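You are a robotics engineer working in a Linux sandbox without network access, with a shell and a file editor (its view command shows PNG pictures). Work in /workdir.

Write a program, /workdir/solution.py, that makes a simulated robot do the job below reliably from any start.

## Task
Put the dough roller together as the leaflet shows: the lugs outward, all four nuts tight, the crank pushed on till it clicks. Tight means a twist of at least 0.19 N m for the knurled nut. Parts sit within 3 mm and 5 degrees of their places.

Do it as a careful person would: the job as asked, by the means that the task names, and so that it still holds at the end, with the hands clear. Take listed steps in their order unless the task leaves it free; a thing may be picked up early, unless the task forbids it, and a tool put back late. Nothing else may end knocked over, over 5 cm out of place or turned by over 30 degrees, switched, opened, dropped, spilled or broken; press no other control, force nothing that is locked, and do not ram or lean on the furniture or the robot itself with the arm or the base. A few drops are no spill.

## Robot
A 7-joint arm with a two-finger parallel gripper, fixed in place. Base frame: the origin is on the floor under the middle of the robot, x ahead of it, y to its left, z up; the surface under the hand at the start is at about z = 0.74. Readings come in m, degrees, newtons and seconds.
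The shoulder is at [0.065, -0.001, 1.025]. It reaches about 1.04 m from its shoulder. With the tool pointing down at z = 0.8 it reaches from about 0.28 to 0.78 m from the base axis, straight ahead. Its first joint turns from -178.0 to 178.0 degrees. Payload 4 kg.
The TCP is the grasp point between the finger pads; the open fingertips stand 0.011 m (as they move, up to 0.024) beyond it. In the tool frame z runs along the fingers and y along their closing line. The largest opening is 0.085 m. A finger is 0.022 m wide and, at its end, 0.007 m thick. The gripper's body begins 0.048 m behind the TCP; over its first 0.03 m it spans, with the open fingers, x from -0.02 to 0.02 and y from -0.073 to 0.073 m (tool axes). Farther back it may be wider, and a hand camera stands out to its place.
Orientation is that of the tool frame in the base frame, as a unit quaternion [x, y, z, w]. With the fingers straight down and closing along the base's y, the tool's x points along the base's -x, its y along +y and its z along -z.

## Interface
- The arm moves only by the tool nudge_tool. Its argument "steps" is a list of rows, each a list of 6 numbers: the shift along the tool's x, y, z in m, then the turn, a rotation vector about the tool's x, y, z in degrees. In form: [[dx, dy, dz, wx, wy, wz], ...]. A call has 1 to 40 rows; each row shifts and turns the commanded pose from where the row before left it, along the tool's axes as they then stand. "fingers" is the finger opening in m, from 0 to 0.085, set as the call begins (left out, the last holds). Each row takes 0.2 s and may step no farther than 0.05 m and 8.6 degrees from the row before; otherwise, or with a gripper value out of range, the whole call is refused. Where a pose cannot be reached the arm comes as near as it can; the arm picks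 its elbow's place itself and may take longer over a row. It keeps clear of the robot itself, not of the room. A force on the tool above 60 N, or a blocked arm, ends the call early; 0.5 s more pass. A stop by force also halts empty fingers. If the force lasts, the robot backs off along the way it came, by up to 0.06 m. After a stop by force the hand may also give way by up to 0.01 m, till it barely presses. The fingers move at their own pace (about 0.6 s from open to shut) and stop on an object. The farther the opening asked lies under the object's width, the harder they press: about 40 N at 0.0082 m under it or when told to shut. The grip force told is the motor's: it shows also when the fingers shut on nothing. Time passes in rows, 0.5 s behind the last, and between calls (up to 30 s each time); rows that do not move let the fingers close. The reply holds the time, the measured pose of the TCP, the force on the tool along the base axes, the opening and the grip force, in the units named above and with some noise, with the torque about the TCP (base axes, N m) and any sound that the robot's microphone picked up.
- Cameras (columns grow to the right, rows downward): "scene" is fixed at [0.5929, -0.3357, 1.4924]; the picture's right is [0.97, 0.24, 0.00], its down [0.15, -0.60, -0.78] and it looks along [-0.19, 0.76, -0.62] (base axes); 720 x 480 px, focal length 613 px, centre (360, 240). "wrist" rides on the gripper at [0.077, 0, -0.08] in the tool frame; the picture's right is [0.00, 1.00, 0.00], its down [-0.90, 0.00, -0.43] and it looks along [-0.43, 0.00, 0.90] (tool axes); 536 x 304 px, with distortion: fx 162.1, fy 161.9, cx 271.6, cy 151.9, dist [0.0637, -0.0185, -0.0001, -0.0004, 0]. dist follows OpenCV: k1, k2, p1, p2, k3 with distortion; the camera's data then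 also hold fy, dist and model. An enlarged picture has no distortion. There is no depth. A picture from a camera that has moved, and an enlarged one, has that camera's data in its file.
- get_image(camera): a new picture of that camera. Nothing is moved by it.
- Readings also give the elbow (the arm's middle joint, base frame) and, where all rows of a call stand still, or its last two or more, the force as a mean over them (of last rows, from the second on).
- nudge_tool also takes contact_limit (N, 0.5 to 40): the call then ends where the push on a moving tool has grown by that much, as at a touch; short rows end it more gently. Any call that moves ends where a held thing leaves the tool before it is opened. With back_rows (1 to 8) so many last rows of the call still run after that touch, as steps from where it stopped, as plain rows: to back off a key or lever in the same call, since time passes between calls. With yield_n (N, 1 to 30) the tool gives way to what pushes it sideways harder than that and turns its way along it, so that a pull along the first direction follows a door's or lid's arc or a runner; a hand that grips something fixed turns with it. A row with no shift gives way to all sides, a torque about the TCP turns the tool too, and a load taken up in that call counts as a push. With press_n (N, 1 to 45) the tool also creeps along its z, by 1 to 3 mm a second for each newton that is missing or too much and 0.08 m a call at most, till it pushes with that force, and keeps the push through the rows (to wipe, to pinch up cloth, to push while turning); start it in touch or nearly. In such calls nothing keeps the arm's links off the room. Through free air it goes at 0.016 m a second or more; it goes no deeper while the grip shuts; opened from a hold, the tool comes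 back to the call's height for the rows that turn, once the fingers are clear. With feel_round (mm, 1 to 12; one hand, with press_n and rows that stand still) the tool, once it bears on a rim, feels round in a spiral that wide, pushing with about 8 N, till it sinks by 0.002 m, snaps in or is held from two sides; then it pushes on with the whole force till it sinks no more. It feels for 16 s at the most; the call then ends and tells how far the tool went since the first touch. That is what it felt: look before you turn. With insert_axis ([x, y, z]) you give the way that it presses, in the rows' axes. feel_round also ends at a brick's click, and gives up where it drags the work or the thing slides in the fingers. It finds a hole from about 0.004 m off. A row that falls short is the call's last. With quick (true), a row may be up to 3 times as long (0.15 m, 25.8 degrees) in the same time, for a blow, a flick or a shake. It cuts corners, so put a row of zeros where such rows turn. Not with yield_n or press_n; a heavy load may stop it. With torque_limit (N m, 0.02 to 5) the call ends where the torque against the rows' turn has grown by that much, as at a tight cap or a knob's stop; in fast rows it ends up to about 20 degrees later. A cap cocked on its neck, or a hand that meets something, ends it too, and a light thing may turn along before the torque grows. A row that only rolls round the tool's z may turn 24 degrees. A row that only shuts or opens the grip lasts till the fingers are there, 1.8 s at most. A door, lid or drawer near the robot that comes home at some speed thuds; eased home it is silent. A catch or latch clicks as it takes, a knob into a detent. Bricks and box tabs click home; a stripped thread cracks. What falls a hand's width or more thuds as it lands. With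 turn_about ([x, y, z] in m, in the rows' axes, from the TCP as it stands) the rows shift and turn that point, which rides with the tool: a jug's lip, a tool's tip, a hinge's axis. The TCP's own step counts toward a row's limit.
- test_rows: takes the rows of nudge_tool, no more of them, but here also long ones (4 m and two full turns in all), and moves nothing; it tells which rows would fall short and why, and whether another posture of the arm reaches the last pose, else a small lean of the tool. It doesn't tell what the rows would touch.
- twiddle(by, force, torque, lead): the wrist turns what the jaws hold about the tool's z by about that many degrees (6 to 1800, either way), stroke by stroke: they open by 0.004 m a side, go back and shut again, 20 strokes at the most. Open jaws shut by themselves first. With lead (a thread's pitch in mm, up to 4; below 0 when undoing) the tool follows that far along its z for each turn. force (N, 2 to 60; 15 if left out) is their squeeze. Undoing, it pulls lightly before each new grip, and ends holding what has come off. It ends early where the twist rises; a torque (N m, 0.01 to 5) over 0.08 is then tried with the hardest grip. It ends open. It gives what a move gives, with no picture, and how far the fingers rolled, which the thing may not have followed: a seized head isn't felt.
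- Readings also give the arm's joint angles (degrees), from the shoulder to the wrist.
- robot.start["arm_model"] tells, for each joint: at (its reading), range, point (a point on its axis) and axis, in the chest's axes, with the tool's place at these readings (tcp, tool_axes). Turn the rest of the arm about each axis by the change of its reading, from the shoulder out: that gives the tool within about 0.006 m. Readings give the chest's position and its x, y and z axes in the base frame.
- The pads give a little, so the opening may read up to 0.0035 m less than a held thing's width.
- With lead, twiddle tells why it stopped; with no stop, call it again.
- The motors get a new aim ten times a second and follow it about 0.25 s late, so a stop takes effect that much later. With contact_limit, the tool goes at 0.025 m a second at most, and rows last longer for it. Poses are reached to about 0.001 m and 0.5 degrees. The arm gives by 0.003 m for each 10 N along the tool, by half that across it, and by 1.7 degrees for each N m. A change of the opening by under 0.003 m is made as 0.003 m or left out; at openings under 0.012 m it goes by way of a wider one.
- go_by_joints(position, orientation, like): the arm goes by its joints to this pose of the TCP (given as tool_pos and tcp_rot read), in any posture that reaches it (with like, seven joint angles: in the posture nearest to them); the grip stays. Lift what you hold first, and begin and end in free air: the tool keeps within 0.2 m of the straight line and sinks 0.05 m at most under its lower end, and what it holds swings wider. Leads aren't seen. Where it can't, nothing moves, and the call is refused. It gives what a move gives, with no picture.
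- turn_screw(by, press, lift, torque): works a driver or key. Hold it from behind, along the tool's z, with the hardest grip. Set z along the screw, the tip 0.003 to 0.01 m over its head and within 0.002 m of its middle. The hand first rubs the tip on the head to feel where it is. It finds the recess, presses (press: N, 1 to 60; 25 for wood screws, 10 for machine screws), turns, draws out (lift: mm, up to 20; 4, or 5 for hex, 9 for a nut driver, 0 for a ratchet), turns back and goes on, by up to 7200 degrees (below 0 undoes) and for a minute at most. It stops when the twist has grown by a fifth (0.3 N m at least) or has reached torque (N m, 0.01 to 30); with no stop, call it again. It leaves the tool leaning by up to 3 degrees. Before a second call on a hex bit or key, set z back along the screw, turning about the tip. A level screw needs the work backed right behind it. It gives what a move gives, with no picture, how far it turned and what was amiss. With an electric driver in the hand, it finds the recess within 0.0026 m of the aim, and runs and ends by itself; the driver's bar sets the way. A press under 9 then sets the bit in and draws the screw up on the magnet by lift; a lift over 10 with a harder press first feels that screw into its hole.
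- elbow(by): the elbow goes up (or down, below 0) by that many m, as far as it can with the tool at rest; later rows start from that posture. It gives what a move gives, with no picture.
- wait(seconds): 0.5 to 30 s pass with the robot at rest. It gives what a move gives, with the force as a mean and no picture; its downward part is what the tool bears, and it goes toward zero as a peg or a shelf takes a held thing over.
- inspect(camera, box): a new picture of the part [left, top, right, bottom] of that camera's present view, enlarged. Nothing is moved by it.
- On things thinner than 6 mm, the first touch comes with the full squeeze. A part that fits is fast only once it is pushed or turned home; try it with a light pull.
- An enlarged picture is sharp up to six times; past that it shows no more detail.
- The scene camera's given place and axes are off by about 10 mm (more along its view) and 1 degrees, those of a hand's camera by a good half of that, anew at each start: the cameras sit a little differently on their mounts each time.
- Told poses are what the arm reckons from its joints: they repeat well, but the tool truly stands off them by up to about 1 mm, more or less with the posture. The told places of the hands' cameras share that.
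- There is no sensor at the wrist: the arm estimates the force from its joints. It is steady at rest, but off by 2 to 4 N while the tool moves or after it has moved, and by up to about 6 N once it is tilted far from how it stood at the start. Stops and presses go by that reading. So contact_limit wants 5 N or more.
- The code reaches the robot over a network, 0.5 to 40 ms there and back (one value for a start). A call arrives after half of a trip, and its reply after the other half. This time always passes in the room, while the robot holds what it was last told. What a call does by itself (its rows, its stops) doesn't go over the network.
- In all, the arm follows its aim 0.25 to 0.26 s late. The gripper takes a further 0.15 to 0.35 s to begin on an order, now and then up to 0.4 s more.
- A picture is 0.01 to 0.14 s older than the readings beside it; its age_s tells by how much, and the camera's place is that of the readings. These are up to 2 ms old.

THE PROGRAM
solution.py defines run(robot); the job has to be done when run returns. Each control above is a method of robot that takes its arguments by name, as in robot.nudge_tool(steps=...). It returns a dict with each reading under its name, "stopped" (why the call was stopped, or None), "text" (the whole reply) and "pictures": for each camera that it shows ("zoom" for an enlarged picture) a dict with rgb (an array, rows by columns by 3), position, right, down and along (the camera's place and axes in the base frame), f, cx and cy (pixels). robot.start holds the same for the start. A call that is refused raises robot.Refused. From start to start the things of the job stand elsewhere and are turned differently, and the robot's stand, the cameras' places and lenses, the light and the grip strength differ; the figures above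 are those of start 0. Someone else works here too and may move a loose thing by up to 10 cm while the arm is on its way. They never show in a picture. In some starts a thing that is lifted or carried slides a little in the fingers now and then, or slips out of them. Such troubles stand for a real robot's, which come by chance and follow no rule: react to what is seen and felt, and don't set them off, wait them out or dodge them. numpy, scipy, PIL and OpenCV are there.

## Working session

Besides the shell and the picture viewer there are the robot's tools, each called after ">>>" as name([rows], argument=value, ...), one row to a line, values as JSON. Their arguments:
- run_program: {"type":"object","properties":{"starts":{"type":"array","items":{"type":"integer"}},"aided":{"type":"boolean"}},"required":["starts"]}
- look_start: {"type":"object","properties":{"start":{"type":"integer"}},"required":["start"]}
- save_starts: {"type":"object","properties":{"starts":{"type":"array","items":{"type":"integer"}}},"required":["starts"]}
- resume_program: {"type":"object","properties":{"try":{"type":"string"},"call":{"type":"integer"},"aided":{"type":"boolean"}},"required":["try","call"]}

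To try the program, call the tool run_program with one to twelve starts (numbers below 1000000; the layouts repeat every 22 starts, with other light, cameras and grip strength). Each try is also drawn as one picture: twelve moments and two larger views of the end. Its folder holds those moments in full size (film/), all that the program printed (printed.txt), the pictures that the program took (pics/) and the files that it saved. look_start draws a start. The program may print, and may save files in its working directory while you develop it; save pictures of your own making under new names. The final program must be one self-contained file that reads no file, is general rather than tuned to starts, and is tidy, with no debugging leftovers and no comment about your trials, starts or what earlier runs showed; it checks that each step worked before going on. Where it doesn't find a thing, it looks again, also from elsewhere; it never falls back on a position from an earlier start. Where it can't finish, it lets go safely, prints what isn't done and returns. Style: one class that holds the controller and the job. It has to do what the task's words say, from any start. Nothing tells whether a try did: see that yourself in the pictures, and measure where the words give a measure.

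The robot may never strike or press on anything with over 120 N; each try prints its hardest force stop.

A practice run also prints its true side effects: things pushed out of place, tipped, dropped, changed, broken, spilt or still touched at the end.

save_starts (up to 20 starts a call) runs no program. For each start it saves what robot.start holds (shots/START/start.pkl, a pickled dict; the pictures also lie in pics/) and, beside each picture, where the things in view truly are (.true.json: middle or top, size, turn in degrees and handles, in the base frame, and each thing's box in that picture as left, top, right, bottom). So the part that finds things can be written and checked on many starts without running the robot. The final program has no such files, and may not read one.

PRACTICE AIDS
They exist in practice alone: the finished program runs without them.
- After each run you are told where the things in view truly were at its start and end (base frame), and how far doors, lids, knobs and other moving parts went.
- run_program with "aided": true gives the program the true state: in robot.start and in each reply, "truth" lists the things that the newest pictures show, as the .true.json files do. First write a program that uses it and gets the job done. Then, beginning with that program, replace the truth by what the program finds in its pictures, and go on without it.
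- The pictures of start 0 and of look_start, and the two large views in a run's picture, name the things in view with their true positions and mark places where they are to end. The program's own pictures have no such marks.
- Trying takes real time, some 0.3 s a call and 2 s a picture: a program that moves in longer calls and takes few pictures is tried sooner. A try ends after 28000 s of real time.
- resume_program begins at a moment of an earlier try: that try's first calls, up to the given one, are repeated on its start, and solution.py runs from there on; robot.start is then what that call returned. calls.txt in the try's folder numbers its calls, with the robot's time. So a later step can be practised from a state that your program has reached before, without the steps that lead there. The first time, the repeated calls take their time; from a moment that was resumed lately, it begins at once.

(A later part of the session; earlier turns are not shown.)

```bash
cd /workdir && cat src/a_head.py src/d_vision.py
```

```text
"""Puts the dough roller together as its leaflet shows.

Every thing is modelled as a few convex solids. The models serve three ends: their edges are fitted
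to the pictures of the hand camera, they hide one another in those pictures, and they keep the hand
clear of the room. Lengths are in metres unless marked mm; poses are 4 x 4 matrices.
"""
import re
from functools import lru_cache, partial
from heapq import heappop, heappush
from itertools import product
from types import SimpleNamespace as Record

import cv2
import numpy as np
from scipy.spatial import ConvexHull
from scipy.spatial.transform import Rotation

MM = 0.001
UP = np.array([0.0, 0.0, 1.0])
LOW, BERTH, STRIDE = 0.055, 0.02, 0.03  # a load's least height, its distance from things, and its route's grid
COLOURS = ("green", "red", "brass", "pale", "black", "wood")


# ---------------------------------------------------------------- pictures

def make_view(picture):
    """A picture without distortion, with its camera's told pose."""
    rgb = np.asarray(picture["rgb"], np.uint8)
    f, cx, cy = picture["f"], picture["cx"] - 0.5, picture["cy"] - 0.5
    if picture.get("dist") is not None:
        lens = np.array([[f, 0, cx], [0, picture.get("fy", f), cy], [0, 0, 1]])
        ideal = np.array([[f, 0, cx], [0, f, cy], [0, 0, 1]])
        rgb = cv2.undistort(rgb, lens, np.array(picture["dist"], float), None, ideal)
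    told = shift(*picture["position"])
    u, _, v = np.linalg.svd(np.column_stack([picture["right"], picture["down"], picture["along"]]))
    told[:3, :3] = u @ v
    lab = cv2.cvtColor(rgb.astype(np.float32) / 255, cv2.COLOR_RGB2Lab)
    return Record(rgb=rgb, lab=cv2.GaussianBlur(lab, (0, 0), 0.7) * np.float32([1, 1.5, 1.5]), f=f,
                  centre=np.array([cx, cy]), size=np.array(rgb.shape[1::-1]), told=told, pose=told,
                  blockers=[], hand=None, table=None, colours=None)


def ramp(values, low, high):
    return np.clip((values - low) / (high - low), 0, 1)


def paint(view, table=None):
    """Gives each pixel its share of each of COLOURS, judged against the table's colour."""
    logs = np.log(cv2.GaussianBlur(view.rgb.astype(np.float32), (0, 0), 0.8) + 8)
    tone = np.dstack([logs[..., 0] - logs[..., 1], logs[..., 2] - logs[..., 1], logs[..., 1]])
    expected, slack = ((0.09, -0.23), 0.13) if table is None else (table[:2], 0.05)
    tan = (np.abs(tone[..., :2] - expected) < slack).all(2)
    if tan.mean() > 0.08:
        table = np.median(tone[tan], axis=0)
    view.table = np.array([0.09, -0.23, 4.9]) if table is None else table
    warm, blue, light = np.moveaxis(tone - view.table.astype(np.float32), 2, 0)
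    green = ramp(-warm, 0.17, 0.35)
    red = ramp(warm, 0.35, 0.6) * ramp(blue, -0.3, -0.1)
    plain = (1 - green) * (1 - red)
    brass = ramp(-blue - 0.8 * warm, 0.15, 0.35) * plain
    grey = ramp(blue, 0.05, 0.12) * plain
    wood = ramp(warm, 0.06, 0.13) * ramp(-blue, 0.03, 0.12) * plain * (1 - brass)
    view.colours = np.dstack([green, red, brass, grey * ramp(light, -0.8, -0.5),
                              grey * ramp(-light, 0.3, 0.55), wood])
    view.bare = (np.abs(warm) < 0.07) & (np.abs(blue) < 0.08)
    return view


def project(view, points):
    """Pixels of points given in the camera's frame."""
    return view.centre + view.f * points[..., :2] / np.maximum(points[..., 2:], 0.005)


def cast(view, pixels, height):
    """Where the rays through these pixels meet the level plane at that height."""
    pixels = np.asarray(pixels, float)
    rays = np.concatenate([(pixels - view.centre) / view.f, np.ones(pixels.shape[:-1] + (1,))], -1)
    rays = rays @ view.pose[:3, :3].T
    return view.pose[:3, 3] + rays * (height - view.pose[2, 3]) / np.minimum(rays[..., 2:], -1e-3)


def visible_edges(shape, pose, view, most=400, border=3, blocked=True):
    """The shape's edge points that show in the view, with their pixels and edge normals."""
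    relative = inverse(view.pose) @ pose
    eye = inverse(relative)[:3, 3]
    sight = eye - shape.points
    sight /= np.linalg.norm(sight, axis=1, keepdims=True)
    left, right = (shape.left * sight).sum(1), (shape.right * sight).sum(1)
    outline = (left > 0) != (right > 0)
    seen = carry(relative, shape.points)
    pixels = project(view, seen)
    along = project(view, seen + shape.tangents @ relative[:3, :3].T * 1e-4) - pixels
    length = np.linalg.norm(along, axis=1) * 1e4
    keep = outline | (shape.sharp & (np.minimum(left, right) > 0.12))
    keep &= (seen[:, 2] > 0.02) & (pixels > border).all(1) & (pixels < view.size - 1 - border).all(1)
    keep &= length * seen[:, 2] > 0.25 * view.f
    index = np.flatnonzero(keep)
    if len(index):
        run = np.cumsum(length[index] * shape.lengths[index])
        index = index[np.unique((run / max(2.0, run[-1] / (1.5 * most))).astype(int), return_index=True)[1]]
        index = index[~hidden(shape, shape.points[index], eye)]
    camera = view.pose[:3, 3]
    ray = carry(pose, shape.middle) - camera
    for other, place in view.blockers if blocked else ():
        aside = carry(place, other.middle) - camera
        aside -= ray * np.clip(aside @ ray / (ray @ ray), 0, 1)
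        if len(index) and np.linalg.norm(aside) < shape.radius + other.radius:
            back = inverse(place)
            index = index[~hidden(other, carry(back @ pose, shape.points[index]), carry(back, camera))]
    normals = along[index, ::-1] * (1, -1) * 1e4 / length[index, None]
    outward = (shape.left[index] + shape.right[index]) @ relative[:3, :3].T
    normals[((project(view, seen[index] + outward * 1e-4) - pixels[index]) * normals).sum(1) < 0] *= -1
    return Record(points=shape.points[index], pixels=pixels[index], normals=normals,
                  outline=outline[index], scale=view.f / seen[index, 2], index=index)


def sample(image, pixels):
    return cv2.remap(image, pixels.astype(np.float32), None, cv2.INTER_LINEAR, borderMode=cv2.BORDER_REPLICATE)


def edge_peaks(view, edges, reach, count=3):
    """The strongest colour steps along each edge normal: offsets in pixels, and strengths."""
    steps = np.arange(-reach - 2, reach + 3)
    line = edges.pixels[:, None] + steps[None, :, None] * edges.normals[:, None]
    side = (edges.normals[:, ::-1] * (1.2, -1.2))[:, None]
    colours = sum(sample(view.lab, line + k * side) for k in (-1, 0, 1)) / 3
    slope = np.linalg.norm(colours[:, 2:] - colours[:, :-2], axis=2)
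    before, at, after = slope[:, :-2], slope[:, 1:-1], slope[:, 2:]
    peaks = np.where((at >= before) & (at > after), at, 0.0)
    offsets = steps[2:-2] + 0.5 * (before - after) / np.minimum(before - 2 * at + after, -1e-6)
    best = np.argsort(-peaks, axis=1)[:, :count]
    return np.take_along_axis(offsets, best, 1), np.take_along_axis(peaks, best, 1)


def fit_edges(shape, views, place, spread, reaches, start=None, most=400):
    """Finds the numbers x for which the shape's edges meet those of the pictures.

    place(x, view) gives the poses of the shape and of the camera; spread is how far each number is
    expected to lie from zero; reaches are the search widths of the rounds. Also gives the share of
    the edge points that found an edge, and the count of edge points.
    """
    spread = np.asarray(spread, float)
    x = np.zeros(len(spread)) if start is None else np.array(start, float)

    def across(numbers, view, edges):
        pose, camera = place(numbers, view)
        pixels = project(view, carry(inverse(camera) @ pose, edges.points))
        return ((pixels - edges.pixels) * edges.normals).sum(1)

    share, total = 0.0, 0
    for reach in reaches:
        matches = []
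        for view in views:
            pose, view.pose = place(x, view)
            edges = visible_edges(shape, pose, view, most)
            if len(edges.points) >= 6:
                pixels = int(np.clip(np.ceil(reach * np.median(edges.scale)), 2, 45))
                matches.append((view, edges, pixels, *edge_peaks(view, edges, pixels)))
        if not matches:
            return x, 0.0, 0
        slopes = [np.column_stack([across(x + step, view, edges) for step in np.diag(spread * 1e-3)]) * 1e3
                  for view, edges, *_ in matches]
        move = np.zeros(len(x))
        for narrowing in (0.7, 0.5, 0.35, 0.25):
            normal, pull, met = np.eye(len(x)), -(x / spread + move), []
            for (view, edges, pixels, offsets, strengths), slope in zip(matches, slopes):
                misses = offsets - (slope @ move)[:, None]
                trust = strengths ** 2 / (strengths ** 2 + 36)
                weights = trust / (1 + (misses / max(0.7, pixels * narrowing)) ** 2) ** 2
                pick = np.arange(len(misses)), (weights * np.sqrt(strengths)).argmax(1)
                weight = weights[pick] * np.where(edges.outline, 1.0, 0.5)
                normal += slope.T @ (slope * weight[:, None])
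                pull += slope.T @ (weight * misses[pick])
                near = np.abs(misses) < np.maximum(1.2, 0.35 * MM * edges.scale)[:, None]
                met.append((trust * near).max(1))
            move += np.linalg.solve(normal, pull)
        x = x + move * spread
        met = np.concatenate(met)
        share, total = met.mean(), len(met)
    for view in views:
        view.pose = place(x, view)[1]
    return x, share, total


def colour_match(shape, pose, view):
    """How well the shape's outline has its own colour inside and another outside (0 to 1)."""
    edges = visible_edges(shape, pose, view, 200)
    if edges.outline.sum() < 6:
        return 0.0
    step = (np.maximum(1.5, shape.inset * edges.scale)[:, None] * edges.normals)[edges.outline]
    own = shape.colours[edges.index][edges.outline]
    inside, outside = (view.colours[(*np.clip(edges.pixels[edges.outline] + way * step, 0, view.size - 1)
                                     .round().astype(int).T[::-1], own)] for way in (-1, 1))
    return float(np.mean(inside * (1 - 0.7 * outside)))


def slide_templates(shape, view, poses, radius, grain):
    """Slides the shape, in each of these poses, over the picture; gives (score, pose) best first."""
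    depth = carry(inverse(view.pose) @ poses[0], shape.middle)[2]
    if depth < 0.03:
        return []
    zoom = min(1.0, depth / view.f / grain)
    lab = cv2.resize(view.lab, None, fx=zoom, fy=zoom, interpolation=cv2.INTER_AREA)
    colours = [cv2.resize(layer, lab.shape[1::-1], interpolation=cv2.INTER_AREA) for layer in cv2.split(view.colours)]
    dx, dy = (cv2.Sobel(lab, cv2.CV_32F, *order, scale=0.25) for order in ((1, 0), (0, 1)))
    maps = []
    for angle in np.arange(8) * np.pi / 8:
        along = np.linalg.norm(dx * np.cos(angle) + dy * np.sin(angle), axis=2)
        beside = np.linalg.norm(dy * np.cos(angle) - dx * np.sin(angle), axis=2)
        step = np.maximum(along - beside, 0)
        maps.append(cv2.GaussianBlur(step / (step + 8), (0, 0), 0.8))
    reach = int(np.ceil(radius * view.f * zoom / depth))
    maps = np.pad(np.array(maps + colours).astype(np.float32),
                  ((0, 0), (reach + 4,) * 2, (reach + 4,) * 2))
    windows = np.lib.stride_tricks.sliding_window_view(maps, (2 * reach + 1,) * 2, axis=(1, 2))

    def total(layers, pixels):
        columns, rows = (pixels + 4).round().astype(int).T
        return windows[layers, rows, columns].sum(0)

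    found = []
    for pose in poses:
        edges = visible_edges(shape, pose, view, 90)
        rim_points = edges.outline
        if rim_points.sum() < 10:
            continue
        pixels = (edges.pixels + 0.5) * zoom - 0.5
        ways = np.round(np.arctan2(edges.normals[:, 1], edges.normals[:, 0]) * 8 / np.pi).astype(int) % 8
        own, step = 8 + shape.colours[edges.index][rim_points], 1.5 * edges.normals[rim_points]
        score = total(ways, pixels) / (len(ways) + 10) + 0.6 * (
            total(own, pixels[rim_points] - step) - 0.7 * total(own, pixels[rim_points] + step)) / (len(own) + 10)
        row, column = np.unravel_index(score.argmax(), score.shape)
        middle = carry(pose, shape.middle)
        pixel = project(view, carry(inverse(view.pose), middle)) + (np.array([column, row]) - reach) / zoom
        found.append((score.max(), shift(*cast(view, pixel, middle[2]) - middle) @ pose))
    return sorted(found, key=lambda entry: -entry[0])


def fit_lying(shape, pose, views, reaches, askew=False):
    """Fits a shape that lies level, or else askew; gives its pose and a mark from 0 to 1."""
    middle = shift(*carry(pose, shape.middle))
    lift, tip = (0.004, 0.08) if askew else (0.0005, 1e-5)

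    def place(x, view):
        return middle @ twist(x) @ inverse(middle) @ pose, view.pose

    x, share, count = fit_edges(shape, views, place, [0.005, 0.005, lift, tip, tip, 0.1], reaches)
    pose = place(x, views[0])[0]
    colour = np.mean([colour_match(shape, pose, view) for view in views])
    return pose, float(np.sqrt(share * colour) * count / (count + 10))


def look_alike(kind):
    """The turn, end for end or upside down, after which a part looks much the same."""
    return turn("z", 180) if kind in ROLLERS else shift(z=2 * shape_of(kind).middle[2]) @ turn("x", 180)


def right_way_round(kind, pose, views, askew=False):
    """The pose, or its look-alike if that fits the pictures clearly better; a part with like sides, face up."""
    if kind in ("spacer", "bridge"):
        return pose if pose[2, 2] >= 0 else pose @ look_alike(kind)
    if kind in ("nut", "crank"):
        return pose
    (_, mark), (other, other_mark) = (fit_lying(shape_of(kind), guess, views, np.array([3, 2, 1, 0.6]) * MM, askew)
                                      for guess in (pose, pose @ look_alike(kind)))
    return other if other_mark > mark + 0.05 else pose


def best_depth(shape, pose, views):
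    """Moves a pose along the first picture's line of sight till the shape has its colours in the others."""
    ray = unit(carry(pose, shape.middle) - views[0].pose[:3, 3])
    steps = np.arange(-0.04, 0.041, 0.002)
    points = carry(pose, shape.points) + steps[:, None, None] * ray
    scores = -abs(steps)
    for view in views[1:]:
        pixels = project(view, carry(inverse(view.pose), points))
        columns, rows = np.clip(pixels, 0, view.size - 1).round().astype(int).T
        scores += view.colours[rows, columns, shape.colours[:, None]].mean(0)
    return shift(*ray * steps[np.convolve(scores, np.ones(3), "same").argmax()]) @ pose


def locate(shape, views, poses, radius, grain=0.001, tries=3, askew=False):
    """Fits of a lying shape within radius of these poses, as (pose, mark), the best first."""
    fits, tried = [(poses[0], 0.0)], []
    reaches = np.array([4, 3, 2, 1.5, 1, 0.7] if askew else [3, 2, 1, 0.7]) * grain
    apart = 8 * grain + 0.4 * askew * shape.radius
    for _, pose in slide_templates(shape, views[0], poses, radius, grain):
        if all(gap(pose, other)[1] > 20 or gap(pose, other)[0] > apart for other in tried):
            tried.append(pose)
            guess = best_depth(shape, pose, views) if askew and views[1:] else pose
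            fits.append(fit_lying(shape, guess, views, reaches, askew))
            if len(tried) == tries:
                break
    return sorted(fits, key=lambda fit: -fit[1])


def in_sight(shape, pose, view):
    """The share of a shape's edges that is neither hidden nor out of the picture."""
    return len(visible_edges(shape, pose, view, 10000).index) / max(
        1, len(visible_edges(shape, pose, view, 10000, -10000, blocked=False).index))


def evidence(shape, pose, view, mark):
    """Weighs a fit's mark by the length of the edges that show, so that shapes can be compared."""
    edges = visible_edges(shape, pose, view, 10000)
    return (mark - 0.3) * np.maximum(shape.lengths[edges.index], 2 / edges.scale).sum()


def around(point, radius):
    return point + radius * np.vstack([np.eye(3), -np.eye(3)])


def colour_at(view, points, colours, but=None):
    """The share of these colours at these points; None if the picture has no clear sight of them all."""
    seen = carry(inverse(view.pose), points)
    pixels = project(view, seen)
    if seen[:, 2].min() < 0.05 or (np.abs(pixels / view.size - 0.5) > 0.48).any():
        return None
    for other, place in view.blockers:
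        back = inverse(place)
        if place is not but and hidden(other, carry(back, points), carry(back, view.pose[:3, 3])).any():
            return None
    columns, rows = pixels.round().astype(int).T
    return sum(view.colours[rows, columns, COLOURS.index(colour)].mean() for colour in colours)


def is_missing(shape, pose, view):
    """Whether the picture has a clear sight of a part's place, and lacks the part's colour there."""
    corners = carry(pose, shape.corners[0])
    middle = corners.mean(0)
    share = colour_at(view, middle + (corners - middle) * 0.5, shape.tints[:1], pose)
    return share is not None and share < 0.12 and np.linalg.norm(middle - view.pose[:3, 3]) < 0.6


def roller_kind(pose, view):
    """Tells the rollers apart by the long shaft end; None if its place is out of sight."""
    points = np.array([(x, y, 0) for x in range(116, 146, 3) for y in (-2, 0, 2)]) * MM
    share = colour_at(view, carry(pose, points), ("pale", "black"))
    return None if share is None else "driving roller" if share > 0.4 else "idle roller"


def cover(view, shape, pose, tints=COLOURS):
    """The pixels that a shape's solids of these colours cover, and a rim round them."""
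    mask = np.zeros(view.size[::-1], np.uint8)
    for corners, tint in zip(shape.corners, shape.tints):
        seen = carry(inverse(view.pose) @ pose, corners)
        if tint in tints and (seen[:, 2] > 0.005).any():
            pixels = np.clip(project(view, seen), -1e4, 1e4).round().astype(np.int32)
            cv2.fillConvexPoly(mask, cv2.convexHull(pixels), 1)
    return cv2.dilate(mask, np.ones((5, 5), np.uint8)) > 0


def unexplained(view, colour):
    """The pixels of a colour that the known things do not account for."""
    mask = view.colours[..., COLOURS.index(colour)] > 0.5
    for shape, pose in view.blockers:
        mask &= ~cover(view, shape, pose, set(COLOURS) - {"green", "wood"} | {colour})
    return mask


def blobs(view, colour, height, whole=True, bare=0.1):
    """Unexplained patches of a colour, as (middle at that height, area), the largest first.

    whole leaves out those that run into the hand or out of the picture; bare is the least share of
    the table's colour round a patch.
    """
    mask = unexplained(view, colour)
    mask = cv2.morphologyEx(mask.astype(np.uint8), cv2.MORPH_CLOSE, np.ones((3, 3), np.uint8))
    _, labels, stats, centres = cv2.connectedComponentsWithStats(mask)
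    edge = np.pad(np.zeros(view.size[::-1] - 4, bool), 2, constant_values=True)
    if view.hand:
        edge |= cv2.dilate(cover(view, *view.hand).astype(np.uint8), np.ones((5, 5), np.uint8)) > 0
    cut = set(labels[edge]) if whole else ()
    found = []
    for label, ((left, top, wide, high, area), centre) in enumerate(zip(stats, centres)):
        if label and label not in cut and area >= 8:
            middle = cast(view, centre, height)
            ray = np.linalg.norm(middle - view.pose[:3, 3])
            ground = view.bare[max(0, top - 20):top + high + 20, max(0, left - 20):left + wide + 20]
            if ray < 2.5 and ground.mean() >= bare:
                found.append((middle, area * carry(inverse(view.pose), middle)[2] ** 3 / ray / view.f ** 2))
    return sorted(found, key=lambda entry: -entry[1])


def triangulate(ray, colour, views):
    """Of the points along a line of sight, the first at which other pictures show a patch of that colour too."""
    scores = np.linspace(0.2, 0, len(ray))
    for view in views:
        patches = cv2.GaussianBlur(unexplained(view, colour).astype(np.float32), (0, 0), 3)
        scores += sample(patches, project(view, carry(inverse(view.pose), ray))[None])[0]
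    return ray[scores.argmax()]
```

```bash
cd /workdir && cat dev/hooks.py; cat dev/nth.py; cat dev/lib.py; ls dev; ls runs runs/029_start2014 | head -80
```

```text
# ================================================================ development hooks (never in the final program)
import time as _time, pickle as _pickle
from PIL import Image as _Image
_KIND={'brass bush':'bush','spacer block':'spacer','pressure block':'pressure block','knurled nut':'nut','bearing bridge':'bridge','crank':'crank','driving roller':'driving roller','idle roller':'idle roller'}
_S=Record(n=0,pics=0,job=None,truth=[],depth=0,fits=[])
import builtins as _b
_LOG=[None]
def _p(*a):
    if _LOG[0] is None: _LOG[0]=open('log.txt','w')
    _b.print(f'[{_S.n:3d}|{_S.pics:3d}]'+' '*_S.depth,*a,flush=True,file=_LOG[0])
def print(*a,**k):
    _p('!!',*a); _b.print(f'[{_S.n}|{_S.pics}]',*[str(x)[:160] for x in a],flush=True)
def _r(v,k=1): return np.round(np.asarray(v,float),k).tolist()
def _inframe(pose):
    r=inverse(_S.job.frame.pose)@pose
    return f'{_r(r[:3,3]*1000)} yaw {heading(r[:3,0]):.1f} tilt {angle_between(r[:3,2],UP):.1f}'
def _desc(tool):
    j=posture(_S.job.arm,tool); z=_S.job.frame.pose[:3,:3].T@-tool[:3,2]
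    return f"lean {angle_between(tool[:3,2],-UP):.0f}>{heading(z):.0f} j4 {j[3]:.0f} j7 {j[6]:.0f}"
def _overlay(view,items,name):
    im=view.rgb.copy()
    for sh,pose in items:
        b=view.blockers; view.blockers=[e for e in b if e[0] is not sh]
        e=visible_edges(sh,pose,view,300); view.blockers=b
        for p,o in zip(e.pixels,e.outline):
            cv2.circle(im,(int(round(p[0]*16)),int(round(p[1]*16))),12,(255,0,255) if o else (0,255,255),-1,cv2.LINE_AA,4)
    _Image.fromarray(im).save(f'o{_S.pics:03d}_{name}.jpg',quality=88)
class _Spy:
    def __init__(s,robot): s.r=robot; s.start=robot.start; s.Refused=robot.Refused
    def __getattr__(s,name):
        f=getattr(s.r,name)
        def call(**k):
            _S.n+=1
            try: r=f(**k)
            except Exception as e:
                _p('REFUSED',name,e); raise
            if r.get('pictures'): _S.pics+=1
            if r.get('truth'): _S.truth=r['truth']
            o={a:b for a,b in k.items() if a not in('steps','position','orientation','like','camera','box')}
            odd=[l for l in r['text'].split('\n') if l.split(':')[0] not in ('clock','tool_pos','tcp_rot','wrist_force','mean force','torque','opening','grip_force','joint angles','elbow','chest position','chest axes',"joints allow a turn about the tool's z of") and l.strip() and not l.startswith('truth')]
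            if name=='elbow': _p('   . elbow j',_r(_S.job.reply['joint angles'],0),'->',_r(r['joint angles'],0),'tool moved',_r(1000*(np.array(r['tool_pos'])-_S.job.reply['tool_pos'])),r['stopped'])
            if name in('nudge_tool','go_by_joints','twiddle','wait') and (VERBOSE or r['stopped'] or name=='twiddle' or 'heard' in r['text'] or 'press_n' in o):
                _p('   .',name,len(k.get('steps',[])),{a:(_r(b,3)) for a,b in o.items()},'t',r['clock'],'F',r['wrist_force'],'T',r['torque'],'op',r['opening'],r['grip_force'],'j',_r(r['joint angles'],0),'|',' / '.join(odd).split('; the commanded')[0].replace('the force on the tool changed by as much as was asked','touch')[:300])
            return r
        return call
def _wrap(name,after=None,before=None):
    f=getattr(DoughRollerJob,name)
    def g(self,*a,**k):
        _S.job=self
        if before: before(self,*a,**k)
        t=_time.process_time()
        r=f(self,*a,**k)
        _S.cpu=_time.process_time()-t
        if after: after(self,r,*a,**k)
        return r
    setattr(DoughRollerJob,name,g)
_fe=fit_edges
def fit_edges(*a,**k):
    r=_fe(*a,**k); _S.fit=r; _S.fits.append(r); _S.views=a[1]; return r
_fl=fit_lying
def fit_lying(*a,**k):
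    r=_fl(*a,**k); _S.mark=r[1]; _S.__dict__.setdefault('lmarks',[]).append(round(r[1],2)); return r
_lo=locate
def locate(shape,views,*a,**k):
    r=_lo(shape,views,*a,**k); _S.__dict__.setdefault('marks',[]).append([round(q[1],2) for q in r[:3]]); _S.view=views[0]; return r
def _vs_truth(part):
    c=carry(part.pose,part.shape.middle)
    T=[t for t in _S.truth if _KIND.get(t['name'])==part.kind]
    if not T: return ''
    t=min(T,key=lambda t:np.linalg.norm(c-t['centre'])); return f"err {_r((c-t['centre'])*1000)} yaw {heading(part.pose[:3,0]):.1f} vs {t['yaw']} tilt {t['tilt']}"
def _cal(self,r,rough):
    _p('calibrated',len(_S.views),'views share',round(_S.fit[1],2),'frame',_r(self.frame.pose[:3,3],4),round(heading(self.frame.pose[:3,0]),2),'x',_r(_S.fit[0]*1000))
    for i,v in enumerate(_S.views): _overlay(v,[(self.frame.shape,self.frame.pose)],f'cal{i}')
_wrap('calibrate',_cal)
def _id(self,r,kinds,middle,views):
    r=_S.added
    _p('recognise',len(views),kinds,_r(carry(inverse(self.frame.pose),middle)*1000,0),_S.marks,'->',r and (r.kind,_inframe(r.pose),_vs_truth(r)),f'{_S.cpu:.1f}s')
    if r and (OVERLAYS>1 or len(views)>1):
        for i,v in enumerate(views): _overlay(v,[(r.shape,r.pose)],f'id{i}')
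_wrap('add',None,lambda self,part:setattr(_S,'added',part))
_wrap('recognise',_id,lambda *a:(setattr(_S,'marks',[]),setattr(_S,'added',None)))
_wrap('scan',lambda self,r:(_S.pre_scan!=len(self.loose) or self.missing()) and _p('scan',_S.pre_scan,'->',len(self.loose),'missing',self.missing()),lambda self:setattr(_S,'pre_scan',len(self.loose)))
_wrap('search',lambda self,r:_p('searched; unfound',self.unfound,[(t.kind,_inframe(t.pose)) for t in self.fixed if t.kind in ('cradle','leaflet')]),lambda self:_p('search',self.missing(),'mishap',self.mishap is not None and _r(carry(inverse(self.frame.pose),self.mishap)*1000,0)))
_wrap('set_down',lambda self,r,goals:_p('set down',_S.down.kind,_inframe(_S.down.pose),_desc(self.way[0]),'kept',any(p is _S.down for p in self.loose)),lambda self,goals:setattr(_S,'down',self.held))
def _ch(self,r,kind,seat):
    _p('choose',kind,r and f"{'seat' if r.final else 'STAGE'} w{r.grip.width:.0f} cost {r.cost:.0f} at {_inframe(r.part.pose)} {_desc(r.pick.tool)}",f'{_S.cpu:.1f}s')
_wrap('choose',_ch)
def _sl(self,r,part):
    _p('sight_lying',r,_S.lmarks,_inframe(part.pose),_vs_truth(part)); _overlay(_S.views[0],[(part.shape,part.pose)],'lying')
_wrap('sight_lying',_sl,lambda *a:setattr(_S,'lmarks',[]))
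def _sh(self,r,*a):
    pose=r.tool@inverse(self.held.grip.pose); d=inverse(self.held.grip.pose)@_S.pre_grip; m=carry(inverse(self.held.grip.pose),self.held.shape.middle)-carry(inverse(_S.pre_grip),self.held.shape.middle)
    _p('sight_held share',round(_S.fits[0][1],2),round(max(f[1] for f in _S.fits),2),_S.fits[0][2],'moved',_r(m*1000,1),round(np.degrees(rotation_vector(d)[1]),1),f'{_S.cpu:.1f}s',_inframe(pose),_vs_truth(Record(kind=self.held.kind,shape=self.held.shape,pose=pose)))
    if not a: _overlay(r,[(self.held.shape,pose)],'held')
def _shb(self,*a): _S.pre_grip=self.held.grip.pose; _S.fits=[]
_wrap('sight_held',_sh,_shb)
def _ss(self,r,kind,put):
    if r[1]: _p('WRONG WAY')
    r=r[0]
    _p('sight_seated',kind,[round(float(f[1]),2) for f in _S.fits[1:]][:8],r and (_r(self.frame.pose[:3,:3].T@(r.pose[:3,3]-put.goal.seat[:3,3])*1000,2),round(colour_match(r.shape,r.pose,_S.views[0]),2),_vs_truth(r)))
    _overlay(_S.views[0],[(shape_of(kind),r.pose if r else put.goal.seat)],'seated')
_wrap('sight_seated',_ss,lambda *a:setattr(_S,'fits',[]))
_wrap('bed_roller',lambda self,r,put:_p('bedded off',_r(self.frame.pose[:3,:3].T@(self.tool[:3,3]-put.tool[:3,3])*1000,2)))
def _sf(self,r,view):
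    _p('sight_frame share',round(_S.fit[1],2),_S.fit[2],'x',_r(_S.fit[0]*1000,2))
    if self.held: _overlay(view,[(self.frame.shape,r),(self.held.shape,view.tool@inverse(self.held.grip.pose))],'frame')
_wrap('sight_frame',_sf)
_wrap('settle',lambda self,r,pose,back:_p('settled',_r(self.frame.pose[:3,:3].T@(self.tool[:3,3]-pose[:3,3])*1000,2),round(gap(self.tool,pose)[1],2),_desc(pose)))
_wrap('short_of',lambda self,r,put:_S.__dict__.get('last_short')!=_S.n and (setattr(_S,'last_short',_S.n) or 1) and _p('short',round(r*1000,2),'off',_r(self.frame.pose[:3,:3].T@(self.tool[:3,3]-put.tool[:3,3])*1000,2),'F',_r(self.frame.pose[:3,:3].T@self.reply['wrist_force'])))
_wrap('fit',lambda self,r,kind,*a:_p('== fitted',kind,'clock',self.reply['clock']))
_S.states={}
def _pic(self,view,points=None):
    _S.states[_S.pics]=dict(pose=view.pose,tool=view.tool,opening=round(self.held.grip.width if self.held else self.reply['opening']/MM),table_colour=self.table_colour,table=self.table,
        fixed=[(t.kind,t.pose) for t in self.fixed],loose=[(t.kind,t.pose) for t in self.loose],held=self.held and (self.held.kind,self.held.grip.pose,self.held.grip.width))
_wrap('picture',_pic)
_wrap('recognise',lambda self,r,*a:_S.states[_S.pics].update(call=('recognise',a[:2],len(a[2]))))
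_wrap('sight_lying',None,lambda self,part:setattr(_S,'pre',(part.kind,part.pose)))
_wrap('sight_lying',lambda self,r,part:_S.states[_S.pics].update(call=('lying',_S.pre)))
_wrap('move',lambda self,r,poses,*a,**k:VERBOSE and len(a) and a[0]==0.002 and _p('  miss',_r(self.frame.pose[:3,:3].T@(self.tool[:3,3]-poses[-1][:3,3])*1000,2),round(gap(self.tool,poses[-1])[1],2)))
_run=run
def run(robot):
    t=_time.time()
    try: _run(_Spy(robot))
    except Exception as e:
        import traceback; _p(traceback.format_exc()); print('CRASH',repr(e),traceback.extract_tb(e.__traceback__)[-1][1:3])
    finally: _pickle.dump(_S.states,open('states.pkl','wb')); print('END wall',round(_time.time()-t),'cpu',round(_time.process_time()),'fitted',len([t for t in _S.job.fixed if t.kind in STEPS]),'clock',_S.job.reply['clock'])

def _odd(r): return ' / '.join(l for l in r['text'].split('\n') if l.split(':')[0] not in ('clock','tool_pos','tcp_rot','wrist_force','mean force','torque','opening','grip_force','joint angles','elbow','chest position','chest axes',"joints allow a turn about the tool's z of") and l.strip() and not l.startswith('truth'))
def _show(j,tag):
    F=inverse(j.frame.pose); t=F@j.tool; r=j.reply
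    _p('X',tag,'t',r['clock'],'pos',np.round(t[:3,3]*1000,2).tolist(),'yaw',round(heading(t[:3,1]),1),'lean',round(angle_between(t[:3,2],-UP),2),'F',np.round(F[:3,:3]@r['wrist_force'],1).tolist(),'T',r['torque'],'op',r['opening'],'|',_odd(r)[:300])
def _truth(j,name):
    r=j.robot.get_image(camera='wrist')
    for t in r.get('truth',[]):
        if name in t['name']: _p('X   truth',t['name'],np.round(carry(inverse(j.frame.pose),t['centre'])*1000,1).tolist(),t['yaw'],t['tilt'])
def _fl2(self,r):
    L=[t for t in self.fixed if t.kind=='leaflet']
    _p('leaflet',_S.marks,L and _inframe(L[0].pose),f'{_S.cpu:.1f}s')
    if L: _overlay(_S.view,[(L[0].shape,L[0].pose)],'leaflet')
_wrap('find_leaflet',_fl2,lambda self:setattr(_S,'marks',[]))
_lr=low_route
def low_route(*a):
    t=_time.process_time(); r=_lr(*a); _S.route=r
    _p('route',r and len(r),f'{_time.process_time()-t:.1f}s',_r(posture(a[0],a[1]) if posture(a[0],a[1]) is not None else [0],0),_r(posture(a[0],a[2]),0)); return r
_wrap('carry_low',lambda self,r,way:r and _p('carried t',round(self.reply['clock']-_S.t0,1),'j',_r(self.reply['joint angles'],0),'miss',_r(gap(self.tool,way[2]),4)),lambda self,way:setattr(_S,'t0',self.reply['clock']))
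# dev/nth.py RUN cols k...  (k = the log's picture counter)
import sys; sys.path.insert(0,'/workdir/dev')
from lib import *
run=sys.argv[1]; d=glob.glob(f'/workdir/runs/{run}*')[0]
ns=sorted({int(os.path.basename(g).split('_')[0]) for g in glob.glob(d+'/pics/*.png')})
ims=[]
for k in sys.argv[3:]:
    p=pic(run,ns[int(k)]); im=p['rgb'].copy(); cv2.putText(im,k+' '+p['name'],(3,12),0,.4,(255,255,0),1); ims.append(im)
tile(ims,'/workdir/dev/m.png',int(sys.argv[2])); print('ok',len(ns))
import glob,json,os,sys
import numpy as np, cv2
from PIL import Image
NS={}
def load_src(names=None):
    src=''.join(open(f).read() for f in sorted(glob.glob('/workdir/src/*.py')) if names is None or os.path.basename(f)[0] in names)
    open('/tmp/_sol.py','w').write(src)
    exec(compile(src,'/tmp/_sol.py','exec'),NS)
    return NS
def pic(run,n,kind=None):
    d=glob.glob(f'/workdir/runs/{run}*')[0] if not run.startswith('/') else run
    f=[g for g in glob.glob(f'{d}/pics/*.png') if int(os.path.basename(g).split('_')[0])==n and (kind is None or kind in g)][0]
    j=json.load(open(f[:-4]+'.json'))
    j={k:(np.array(v) if isinstance(v,list) else v) for k,v in j.items()}
    j['rgb']=np.array(Image.open(f).convert('RGB')); j['name']=os.path.basename(f)
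    return j
def tile(ims,out,cols=3):
    h=max(i.shape[0] for i in ims); w=max(i.shape[1] for i in ims)
    rows=(len(ims)+cols-1)//cols
    M=np.zeros((h*rows,w*cols,3),np.uint8)
    for k,i in enumerate(ims): M[(k//cols)*h:(k//cols)*h+i.shape[0],(k%cols)*w:(k%cols)*w+i.shape[1]]=i
    Image.fromarray(M).save(out)
def overlay(view,items,z=1,crop=None,label=None):
    im=cv2.resize(view.rgb,None,fx=z,fy=z,interpolation=cv2.INTER_CUBIC) if z!=1 else view.rgb.copy()
    for k,(sh,pose) in enumerate(items):
        e=NS['visible_edges'](sh,pose,view,1500)
        for p,o in zip(e.pixels,e.outline):
            q=(p+0.5)*z-0.5
            cv2.circle(im,(int(round(q[0]*16)),int(round(q[1]*16))),10,(255,0,255) if o else (0,255,255),-1,cv2.LINE_AA,4)
    if label: cv2.putText(im,label,(3,12),cv2.FONT_HERSHEY_SIMPLEX,0.4,(255,255,0),1)
    return im
def dimfit(build,dims,free,views,place,spread,x0,reaches,verbose=True):
    """joint fit of pose numbers and dimensions; build(dims)->shape"""
    from scipy.spatial import cKDTree
    g=NS; x=np.array(x0,float); dims=dict(dims); spread=np.array(spread,float)
    for reach in reaches:
        sh=build(dims); D=[]
        key=lambda s:np.c_[s.points*1000,np.abs(s.tangents)*0.3,(s.left+s.right)*0.3]
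        for k in free:
            s2=build({**dims,k:dims[k]+0.003})
            dd,i=cKDTree(key(s2)).query(key(sh)); d=(s2.points[i]-sh.points)/0.003; d[dd>0.02]=0; D.append(d)
        rows=[]
        for v in views:
            pose,v.pose=place(x,v); e=g['visible_edges'](sh,pose,v,800)
            if len(e.points)<6: continue
            px=int(np.clip(np.ceil(reach*np.median(e.scale)),2,45)); off,st=g['edge_peaks'](v,e,px)
            def ac(xx,P):
                po,ca=place(xx,v); return ((g['project'](v,g['carry'](g['inverse'](ca)@po,P))-e.pixels)*e.normals).sum(1)
            J=[ac(x+s,e.points)*1e3 for s in np.diag(spread*1e-3)]+[ac(x,e.points+d[e.index]*1e-3)*1e3*3 for d in D]
            rows.append((np.column_stack(J),off,st,px,e))
        n=len(x)+len(free); mv=np.zeros(n)
        for nar in (0.7,0.5,0.35,0.25):
            H=np.eye(n); b=-(np.r_[x/spread,np.zeros(len(free))]+mv); R=[]
            for J,off,st,px,e in rows:
                m=off-(J@mv)[:,None]; w=st**2/(st**2+36)/(1+(m/max(0.7,px*nar))**2)**2
                pk=np.arange(len(m)),(w*np.sqrt(st)).argmax(1); ww=w[pk]*np.where(e.outline,1,.5)
                H+=J.T@(J*ww[:,None]); b+=J.T@(ww*m[pk]); R.append(np.median(np.abs(m[pk])))
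            mv+=np.linalg.solve(H,b)
        x=x+mv[:len(x)]*spread
        for k,d in zip(free,mv[len(x):]): dims[k]+=3*d
    if verbose: print({k:round(float(dims[k]),2) for k in free},'res',np.round(R,2))
    for v in views: v.pose=place(x,v)[1]
    return x,dims
alike.py
alike2.py
base.py
chkhand.py
chkleaf.py
chkpalm.py
cmp_plan.py
colours.py
dist.py
drops.py
e1.py
e2.py
e3.py
e4.py
exp_head.py
f0.pkl
f1.pkl
fitframe.py
fitframe2.py
fitframe3.py
fitrest.py
fitrest2.py
frames.pkl
fuzz
fuzz.py
hooks.py
leaf.py
lib.py
log.sh
m.png
m0.png
m12.png
m18.png
m2.npy
m6.png
m9.png
mont.py
nth.py
old
palm.py
palm2.py
palm3.py
pics.py
r1000.py
r1000b.py
r1000c.py
r1000d.py
r1000e.py
r1000f.py
r1003.py
r1003b.py
r9.py
re2.py
re_rec.py
redo.py
replan.py
replay.py
retwist.txt
routes
show.py
sub.py
t_frame.py
t_plan.py
t_roll.py
t_route.py
t_route2.py
t_stations.py
why.py
why2.py
runs:
002_start0
003_start0
004_start0
005_start2
006_start2
007_start0
008_start0
009_start0
010_start0
011_start0
012_start0
012_start1
013_start0
013_start3
013_start4
013_start5
013_start6
013_start7
014_start28
014_start6
015_start28
015_start6
016_start2
017_start10
017_start11
017_start18
017_start2
017_start8
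017_start9
018_start12
018_start13
018_start14
018_start18
018_start8
018_start9
019_start15
019_start16
019_start17
019_start18
019_start19
019_start6
020_start1000
020_start1001
020_start1003
020_start1005
020_start20
020_start21
023_start1000
023_start1003
023_start17
023_start18
023_start6
023_start9
024_start9
025_start2002
025_start2003
025_start2004
025_start2005
025_start2006
025_start2007
026_start0
026_start1
026_start10
026_start14
026_start17
026_start18
026_start2
026_start21
026_start3
026_start6
026_start7
026_start8
027_start17
027_start18
027_start2002
027_start2007
027_start6
027_start9
028_start0
```

```bash
cd /workdir && cat dev/replay.py; cat dev/t_plan.py; sed -n 1,129p src/c_models.py
```

```text
"""A fake robot that hands out a run's saved pictures in order and moves perfectly."""
import sys,pickle,time; sys.path.insert(0,'/workdir/dev')
from lib import *
from scipy.spatial.transform import Rotation
G=load_src(); globals().update(G)
class Replay:
    class Refused(Exception): pass
    def __init__(s,run):
        s.run=run; d=glob.glob(f'/workdir/runs/{run}*')[0]; n=int(d.split('start')[-1])
        s.start=pickle.load(open(f'/workdir/shots/{n}/start.pkl','rb'))
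        s.nums=sorted({int(os.path.basename(f).split('_')[0]) for f in glob.glob(d+'/pics/*.png')}-{0}); s.k=0
        s.arm=measure_arm(s.start); s.tool=shift(*s.start['tool_pos']); s.tool[:3,:3]=Rotation.from_quat(s.start['tcp_rot']).as_matrix(); s.op=0.085
    def seek(s,n): s.k=s.nums.index(n)
    def rep(s):
        j=posture(s.arm,s.tool)
        return {'text':'','stopped':None,'tool_pos':s.tool[:3,3].tolist(),'tcp_rot':Rotation.from_matrix(s.tool[:3,:3]).as_quat().tolist(),'opening':s.op,'joint angles':list(j) if j is not None else [0]*7}
    def nudge_tool(s,steps,fingers=None,**k):
        for r in steps: s.tool=s.tool@twist(np.r_[r[:3],np.radians(r[3:])])
        if fingers is not None: s.op=fingers
        return s.rep()
    def go_by_joints(s,position,orientation,like):
        s.tool=shift(*position); s.tool[:3,:3]=Rotation.from_quat(orientation).as_matrix(); return s.rep()
    def nxt(s,kind):
        p=pic(s.run,s.nums[s.k]); s.k+=1; s.last=p['name']
        if kind not in p['name']: print('OUT OF STEP',p['name'],kind)
        return {'pictures':{kind:p}}
    def get_image(s,camera): return s.nxt(camera)
    def inspect(s,camera,box): return s.nxt('zoom')
def inframe(job,pose):
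    r=inverse(job.frame.pose)@pose
    return f'{np.round(r[:3,3]*1000).tolist()} yaw {heading(r[:3,0]):.0f} tilt {angle_between(r[:3,2],UP):.0f}'
def traced(job):
    rec=job.recognise
    def r(kinds,spot,views):
        before=list(job.loose); rec(kinds,spot,views)
        print(job.robot.last,'recognise',kinds,len(views),np.round(carry(inverse(job.frame.pose),spot)*1000),'+',[(p.kind,inframe(job,p.pose)) for p in job.loose if not any(p is q for q in before)],'-',[p.kind for p in before if not any(p is q for q in job.loose)],flush=True)
    job.recognise=r
    return job
def dump(job,f): pickle.dump(dict(fixed=[(t.kind,t.pose) for t in job.fixed],loose=[(t.kind,t.pose,t.askew) for t in job.loose],mount=job.mount,table=job.table,ground=job.ground,tc=job.table_colour),open(f,'wb'))
def restore(run,f):
    S=pickle.load(open(f,'rb')); job=DoughRollerJob(Replay(run)); job.fixed=[thing(*e) for e in S['fixed']]; job.loose=[thing(*e) for e in S['loose']]
    job.frame=job.fixed[0]; job.mount=S['mount']; job.table=S['table']; job.ground=S['ground']; job.table_colour=S['tc']; return job
"""offline planning over the saved layouts, from the truth"""
import sys,time,pickle; sys.path.insert(0,'/workdir/dev')
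from lib import *
globals().update(load_src())
F=pickle.load(open('dev/frames.pkl','rb'))
KIND={'brass bush':'bush','spacer block':'spacer','pressure block':'pressure block','knurled nut':'nut','bearing bridge':'bridge','crank':'crank','driving roller':'driving roller','idle roller':'idle roller','roller cradle':'cradle'}
def true_pose(t):
    k=KIND[t['name']]; c=t['centre']; y=t['yaw']
    if k in BLOCKS: return shift(c[0],c[1],.74)@turn('z',y)@shift(-.009)
    if k in ('nut','bridge','cradle'): return shift(c[0],c[1],.74)@turn('z',y)
    if k in ROLLERS: return shift(c[0],c[1],.774)@turn('z',y+90)@shift(-.019*(k=='driving roller'))
    return shift(c[0],c[1],.752)@turn('z',y-90)@shift(*-shape_of('crank').middle)
def describe(job,tool):
    j=posture(job.arm,tool); z=job.frame.pose[:3,:3].T@-tool[:3,2]
    return f"lean {angle_between(tool[:3,2],-UP):.0f}->{heading(z):.0f} j4 {j[3]:.0f} j7 {j[6]:.0f}"
class Fake: pass
def layout(s):
    r=Fake(); r.start=pickle.load(open(f'shots/{s}/start.pkl','rb'))
    job=DoughRollerJob(r)
    P=F[s].copy(); P=shift(*P[:2,3],.74)@turn('z',45*round(heading(P[:3,0])/45))
    job.frame=thing('frame',P); job.fixed=[job.frame,thing('leaflet',P@shift(-.28,.2))]
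    job.ground=list(carry(P,job.frame.shape.vertices)[:,:2])
    T={}
    for c in ('scene','wrist'):
        for t in json.load(open(f'shots/{s}/pics/000_{c}.true.json'))['things']: T[tuple(np.round(t['centre'],3))]=t
    for t in T.values():
        k=KIND[t['name']]
        if k=='cradle': continue
        job.loose.append(thing(k,true_pose(t))); job.ground.append(np.array(t['centre'][:2]))
        if k=='driving roller': job.fixed.append(thing('cradle',true_pose(t)@shift(0,.045,-.034)))
    return job
def upto(job,kind,n=0):
    """everything before the nth part of this kind is fitted"""
    for k in STEPS:
        for i,(pose,entry) in enumerate(seats_for(k)):
            if k==kind and i==n: return job.seat_goal(k,pose,entry)
            job.fixed.append(thing(k,job.frame.pose@pose))
        job.loose=[p for p in job.loose if p.kind!=k]
def play(s,only=STEPS):
    job=layout(s); P=job.frame.pose
    print('== start',s)
    for kind in STEPS:
        for pose,entry in seats_for(kind):
            place=P@pose
            seat=job.seat_goal(kind,pose,entry)
            if kind not in only: job.loose=[p for p in job.loose if p.kind!=kind]
            for it in range(4):
                if not any(p.kind==kind for p in job.loose): break
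                t0=time.time(); plan=job.choose(kind,seat)
                if plan is None: print(f'  {kind}: NO PLAN {time.time()-t0:.1f}s',[(carry(inverse(P),p.pose[:3,3])[:2].round(3),np.hypot(*(p.pose[:2,3]-(.06,0))).round(2)) for p in job.loose if p.kind==kind]); break
                put=job.plan_put(plan.part,plan.grip,plan.goal)
                print(f"  {kind:15s} {'seat ' if plan.final else 'STAGE'} w{plan.grip.width:.0f} cost {plan.cost:.0f} | pick r{np.hypot(*(plan.part.pose[:2,3]-(.06,0))):.2f} {describe(job,plan.pick.tool)} c{plan.pick.cost:.0f} | put {describe(job,put.tool)} c{put.cost:.0f} | {time.time()-t0:.1f}s",flush=True)
                plan.part.pose=put.place; plan.part.regrips+=1
                if plan.final:
                    job.loose=[p for p in job.loose if p is not plan.part]; break
            job.fixed.append(thing(kind,place))
if __name__=='__main__' and len(sys.argv)>1:
    only=[a for a in sys.argv[1:] if not a.isdigit()] or STEPS
    for s in [int(a) for a in sys.argv[1:] if a.isdigit()]: play(s,only)


# ---------------------------------------------------------------- the things (mm)
# The frame's x runs along the rollers toward the crank, its y from the low board to the high one.
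# A block's x points to its lug. Rollers and the crank have their origin on the shaft's axis.

CHEEK, STUD, POST_TOP, STUD_TOP = 97.0, 29.0, 156.0, 182.0
SHAFT_END, BORE, COLLAR = 148.0, 16.0, 4.8
BLOCKS = {"bush": (20.0, 0.6, 12.8), "spacer": (46.0, 17.0, 29.0), "pressure block": (20.0, 7.0, 19.4)}
ROLLERS = {"driving roller": SHAFT_END, "idle roller": 110.0}
COLOUR_OF = {"bush": "brass", "spacer": "pale", "pressure block": "red", "bridge": "green", "nut": "black",
             "crank": "green", "driving roller": "pale", "idle roller": "pale"}
CRADLE_AXIS, CRADLE_LANE = 34.0, 45.0


def frame_shape():
    solids = [slab([(31.3, 105.2), (113.6, 125.7), (115.0, 119.9), (32.7, 99.4)], (-88.8, 88.8)),
              slab([(-68.0, 36.7), (-27.4, 65.2), (-24.0, 60.3), (-64.6, 31.8)], (-88.8, 88.8))]
    solids += [lathe([(POST_TOP - 0.1, 3), (STUD_TOP - 1.6, 3), (STUD_TOP - 0.1, 1.9)], "z", at, 12)
               for at in product((-CHEEK, CHEEK), (-STUD, STUD))]
    solids.append(box((-111.8, 111.8), (-59.8, 59.8), (0, 9.8), 1.0))
    for side in (-1, 1):
        xs = side * CHEEK + np.array([-7.95, 7.95])
        solids.append(box(xs, (-39.9, 39.9), (9.8, 70.1), 0.6))
        solids += [box(xs, (end * 12.45, end * 39.9), (70.1, POST_TOP - 0.1), 0.6) for end in (-1, 1)]
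    return make_shape(solids, ["wood"] * 2 + ["pale"] * 4 + ["green"], spacing=2.5)


def block_shape(kind):
    height, lug_low, lug_high = BLOCKS[kind]
    solids = [box((8.5, 13.25), (-18, 18), (0, height)), box((-13.25, -8.5), (-18, 18), (0, height)),
              box((-8.5, 8.5), (-12, 12), (0, height)),
              box((13.25, 31), (-7.45, 7.45), (lug_low, lug_high), 0.8)]
    grooves = {"bush": [(height, 1)], "spacer": [(height, 1), (0, -1)], "pressure block": [(0, -1)]}[kind]
    lines = [((-13.25, y, z), (13.25, y, z), (0, 0, up)) for z, up in grooves for y in (-6.33, 6.33)]
    for (z, up), x in product(grooves, (-13.25, 13.25)):
        arc = [(x, 6.33 * np.cos(a), z - up * 6.33 * np.sin(a)) for a in np.linspace(0, np.pi, 9)]
        lines += [(a, b, (np.sign(x), 0, 0)) for a, b in zip(arc, arc[1:])]

    def hollow(points):
        return np.any([np.hypot(points[:, 1], points[:, 2] - z) < 6.4 for z, _ in grooves], axis=0)

    return make_shape(solids, [COLOUR_OF[kind]], lines, hollow, 1.0)


def roller_solids(end, phase):
    tooth = slab([(-3.0, 20), (3.0, 20), (1.3, 25.3), (-1.3, 25.3)], (-82.5, -70.8))
    return [lathe([(-69.2, 22), (69.2, 22)], "x", sides=40), lathe([(69.2, 11), (82, 11)], "x", sides=24),
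            lathe([(82, 6), (end - 1.5, 6), (end - 0.2, 4.8)], "x", sides=16),
            lathe([(-110, 4.8), (-108.7, 6), (-82.5, 6)], "x", sides=16),
            lathe([(-82.5, 20.6), (-70.8, 20.6)], "x", sides=16)
            ] + [carry(turn("x", 22.5 * k + phase), tooth) for k in range(16)]


def cradle_shape():
    solids = [box((-104, 104), (-72, 72), (0, 6))]
    for side in (-1, 1):
        xs = side * 90, side * 104
        solids.append(box(xs, (-75, 75), (6, 28), 0.7))
        solids += [box(xs, (y + way * 7, y + way * 15), (28, 37), 0.7) for y in (-45, 45) for way in (-1, 1)]
    return make_shape(solids, ["wood"], spacing=2.5)


def bridge_shape():
    bends = np.radians(np.arange(0, 91, 22.5))
    outline = [(sx * (5.9 + 5.1 * np.cos(a)), sy * (36.9 + 5.1 * np.sin(a)))
               for sx in (-1, 1) for sy in (-1, 1) for a in bends]
    holes = [line for y in (-STUD, STUD) for z, up in ((0, -1), (12, 1)) for line in rim(0, y, z, 3.4, up)]
    return make_shape([[(x, y, z) for x, y in outline for z in (0, 12)]], ["green"], holes, spacing=1.0)


def nut_shape():
    return make_shape([lathe([(COLLAR, 13.1), (16, 13.1)], "z"), lathe([(0, 7), (COLLAR, 7)], "z", sides=24)],
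                      ["black"], rim(0, 0, 16, 3.3, 1) + rim(0, 0, 0, 3.3, -1), spacing=1.0)


def crank_shape():
    return make_shape([lathe([(0, 12.05), (25.8, 12.05)], "x"), box((17.6, 25.7), (0, 71.8), (-6.2, 6.2), 1.0),
                       lathe([(25.7, 7.9), (31.5, 12.05), (81, 12.05), (86.8, 7.9)], "x", (65.8, 0))],
                      ["green", "green", "wood"], spacing=1.2)


def leaflet_shape():
    sheet = carry(turn("x", 60), box((-210, 210), (0, 297), (0, 3)))
    return make_shape([sheet], ["pale"], spacing=5.0)


@lru_cache(None)
def shape_of(kind):
    if kind in BLOCKS:
        return block_shape(kind)
    if kind in ROLLERS:
        return make_shape(roller_solids(ROLLERS[kind], 11.25 * (kind == "idle roller")),
                          ["pale"] * 4 + ["black"], spacing=2.0, inset=6.0)
    return {"frame": frame_shape, "cradle": cradle_shape, "bridge": bridge_shape, "nut": nut_shape,
            "crank": crank_shape, "leaflet": leaflet_shape}[kind]()


def finger_rise(opening):
    """How far the fingers move forward as they close to this opening (mm)."""
    return np.sqrt(57.5 ** 2 - (37 - (85 - opening) / 2) ** 2) - 44.0


@lru_cache(None)
def hand_shape(opening, whole=True):
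    """The fingers at this opening (mm) in the tool's frame; whole adds body, cameras and wrist."""
    half, rise = opening / 2, finger_rise(opening)
    swing = np.radians(40.1) - np.arcsin((half - 5.5) / 57.5)
    knee = np.array([30.6, -83.5]) + 31.8 * np.array([np.cos(swing - 0.13), np.sin(swing - 0.13)])
    heel, joint = np.array([half + 25.7, rise - 40]), np.array([half + 7.7, rise - 33.5])

    def link(a, b, radius, width):
        ring = radius * np.array([(np.cos(t), np.sin(t)) for t in np.arange(8) * np.pi / 4])
        return slab(np.vstack([a + ring, b + ring]), (-width, width))

    finger = [box((-11, 11), (half, half + 7.5), (rise - 26.5, rise + 11)),
              slab([(half + 7.5, rise), (half + 12.5, rise - 3), (half + 2, rise - 27), (half + 4, rise - 39),
                    heel + (-2, -6), heel + (6, -1), heel + (4, 5)], (-8, 8)),
              link(joint, np.array([13.2, -77.5]), 6, 19.5), link(heel, knee, 6.5, 13.5),
              link(knee, np.array([30.6, -83.5]), 6.5, 8)]
    solids = finger + [points * (1, -1, 1) for points in finger]
    solids.append(np.vstack([box((-11, 11), (-16, 16), (-48, -49)), box((-20, 20), (-19, 19), (-53, -78))]))
    solids.append(np.vstack([box((-18, 18), (-19, 19), (-63, -64)), lathe([(-85, 37.5), (-105, 38)], "z", sides=12)]))
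    if whole:
        solids += [lathe([(-105, 38), (-150, 39)], "z", sides=12), lathe([(-150, 42), (-260, 46)], "z", sides=12),
                   box((-58, -36), (-20, 20), (-133, -88)), box((36, 74), (-47, 47), (-166, -132)),
                   box((36, 70), (-8, 8), (-115, -95)),
                   carry(shift(77, 0, -80) @ turn("y", -25.4), box((-16, 16), (-16, 16), (-28, 2)))]
    return make_shape(solids, spacing=3.0)
```

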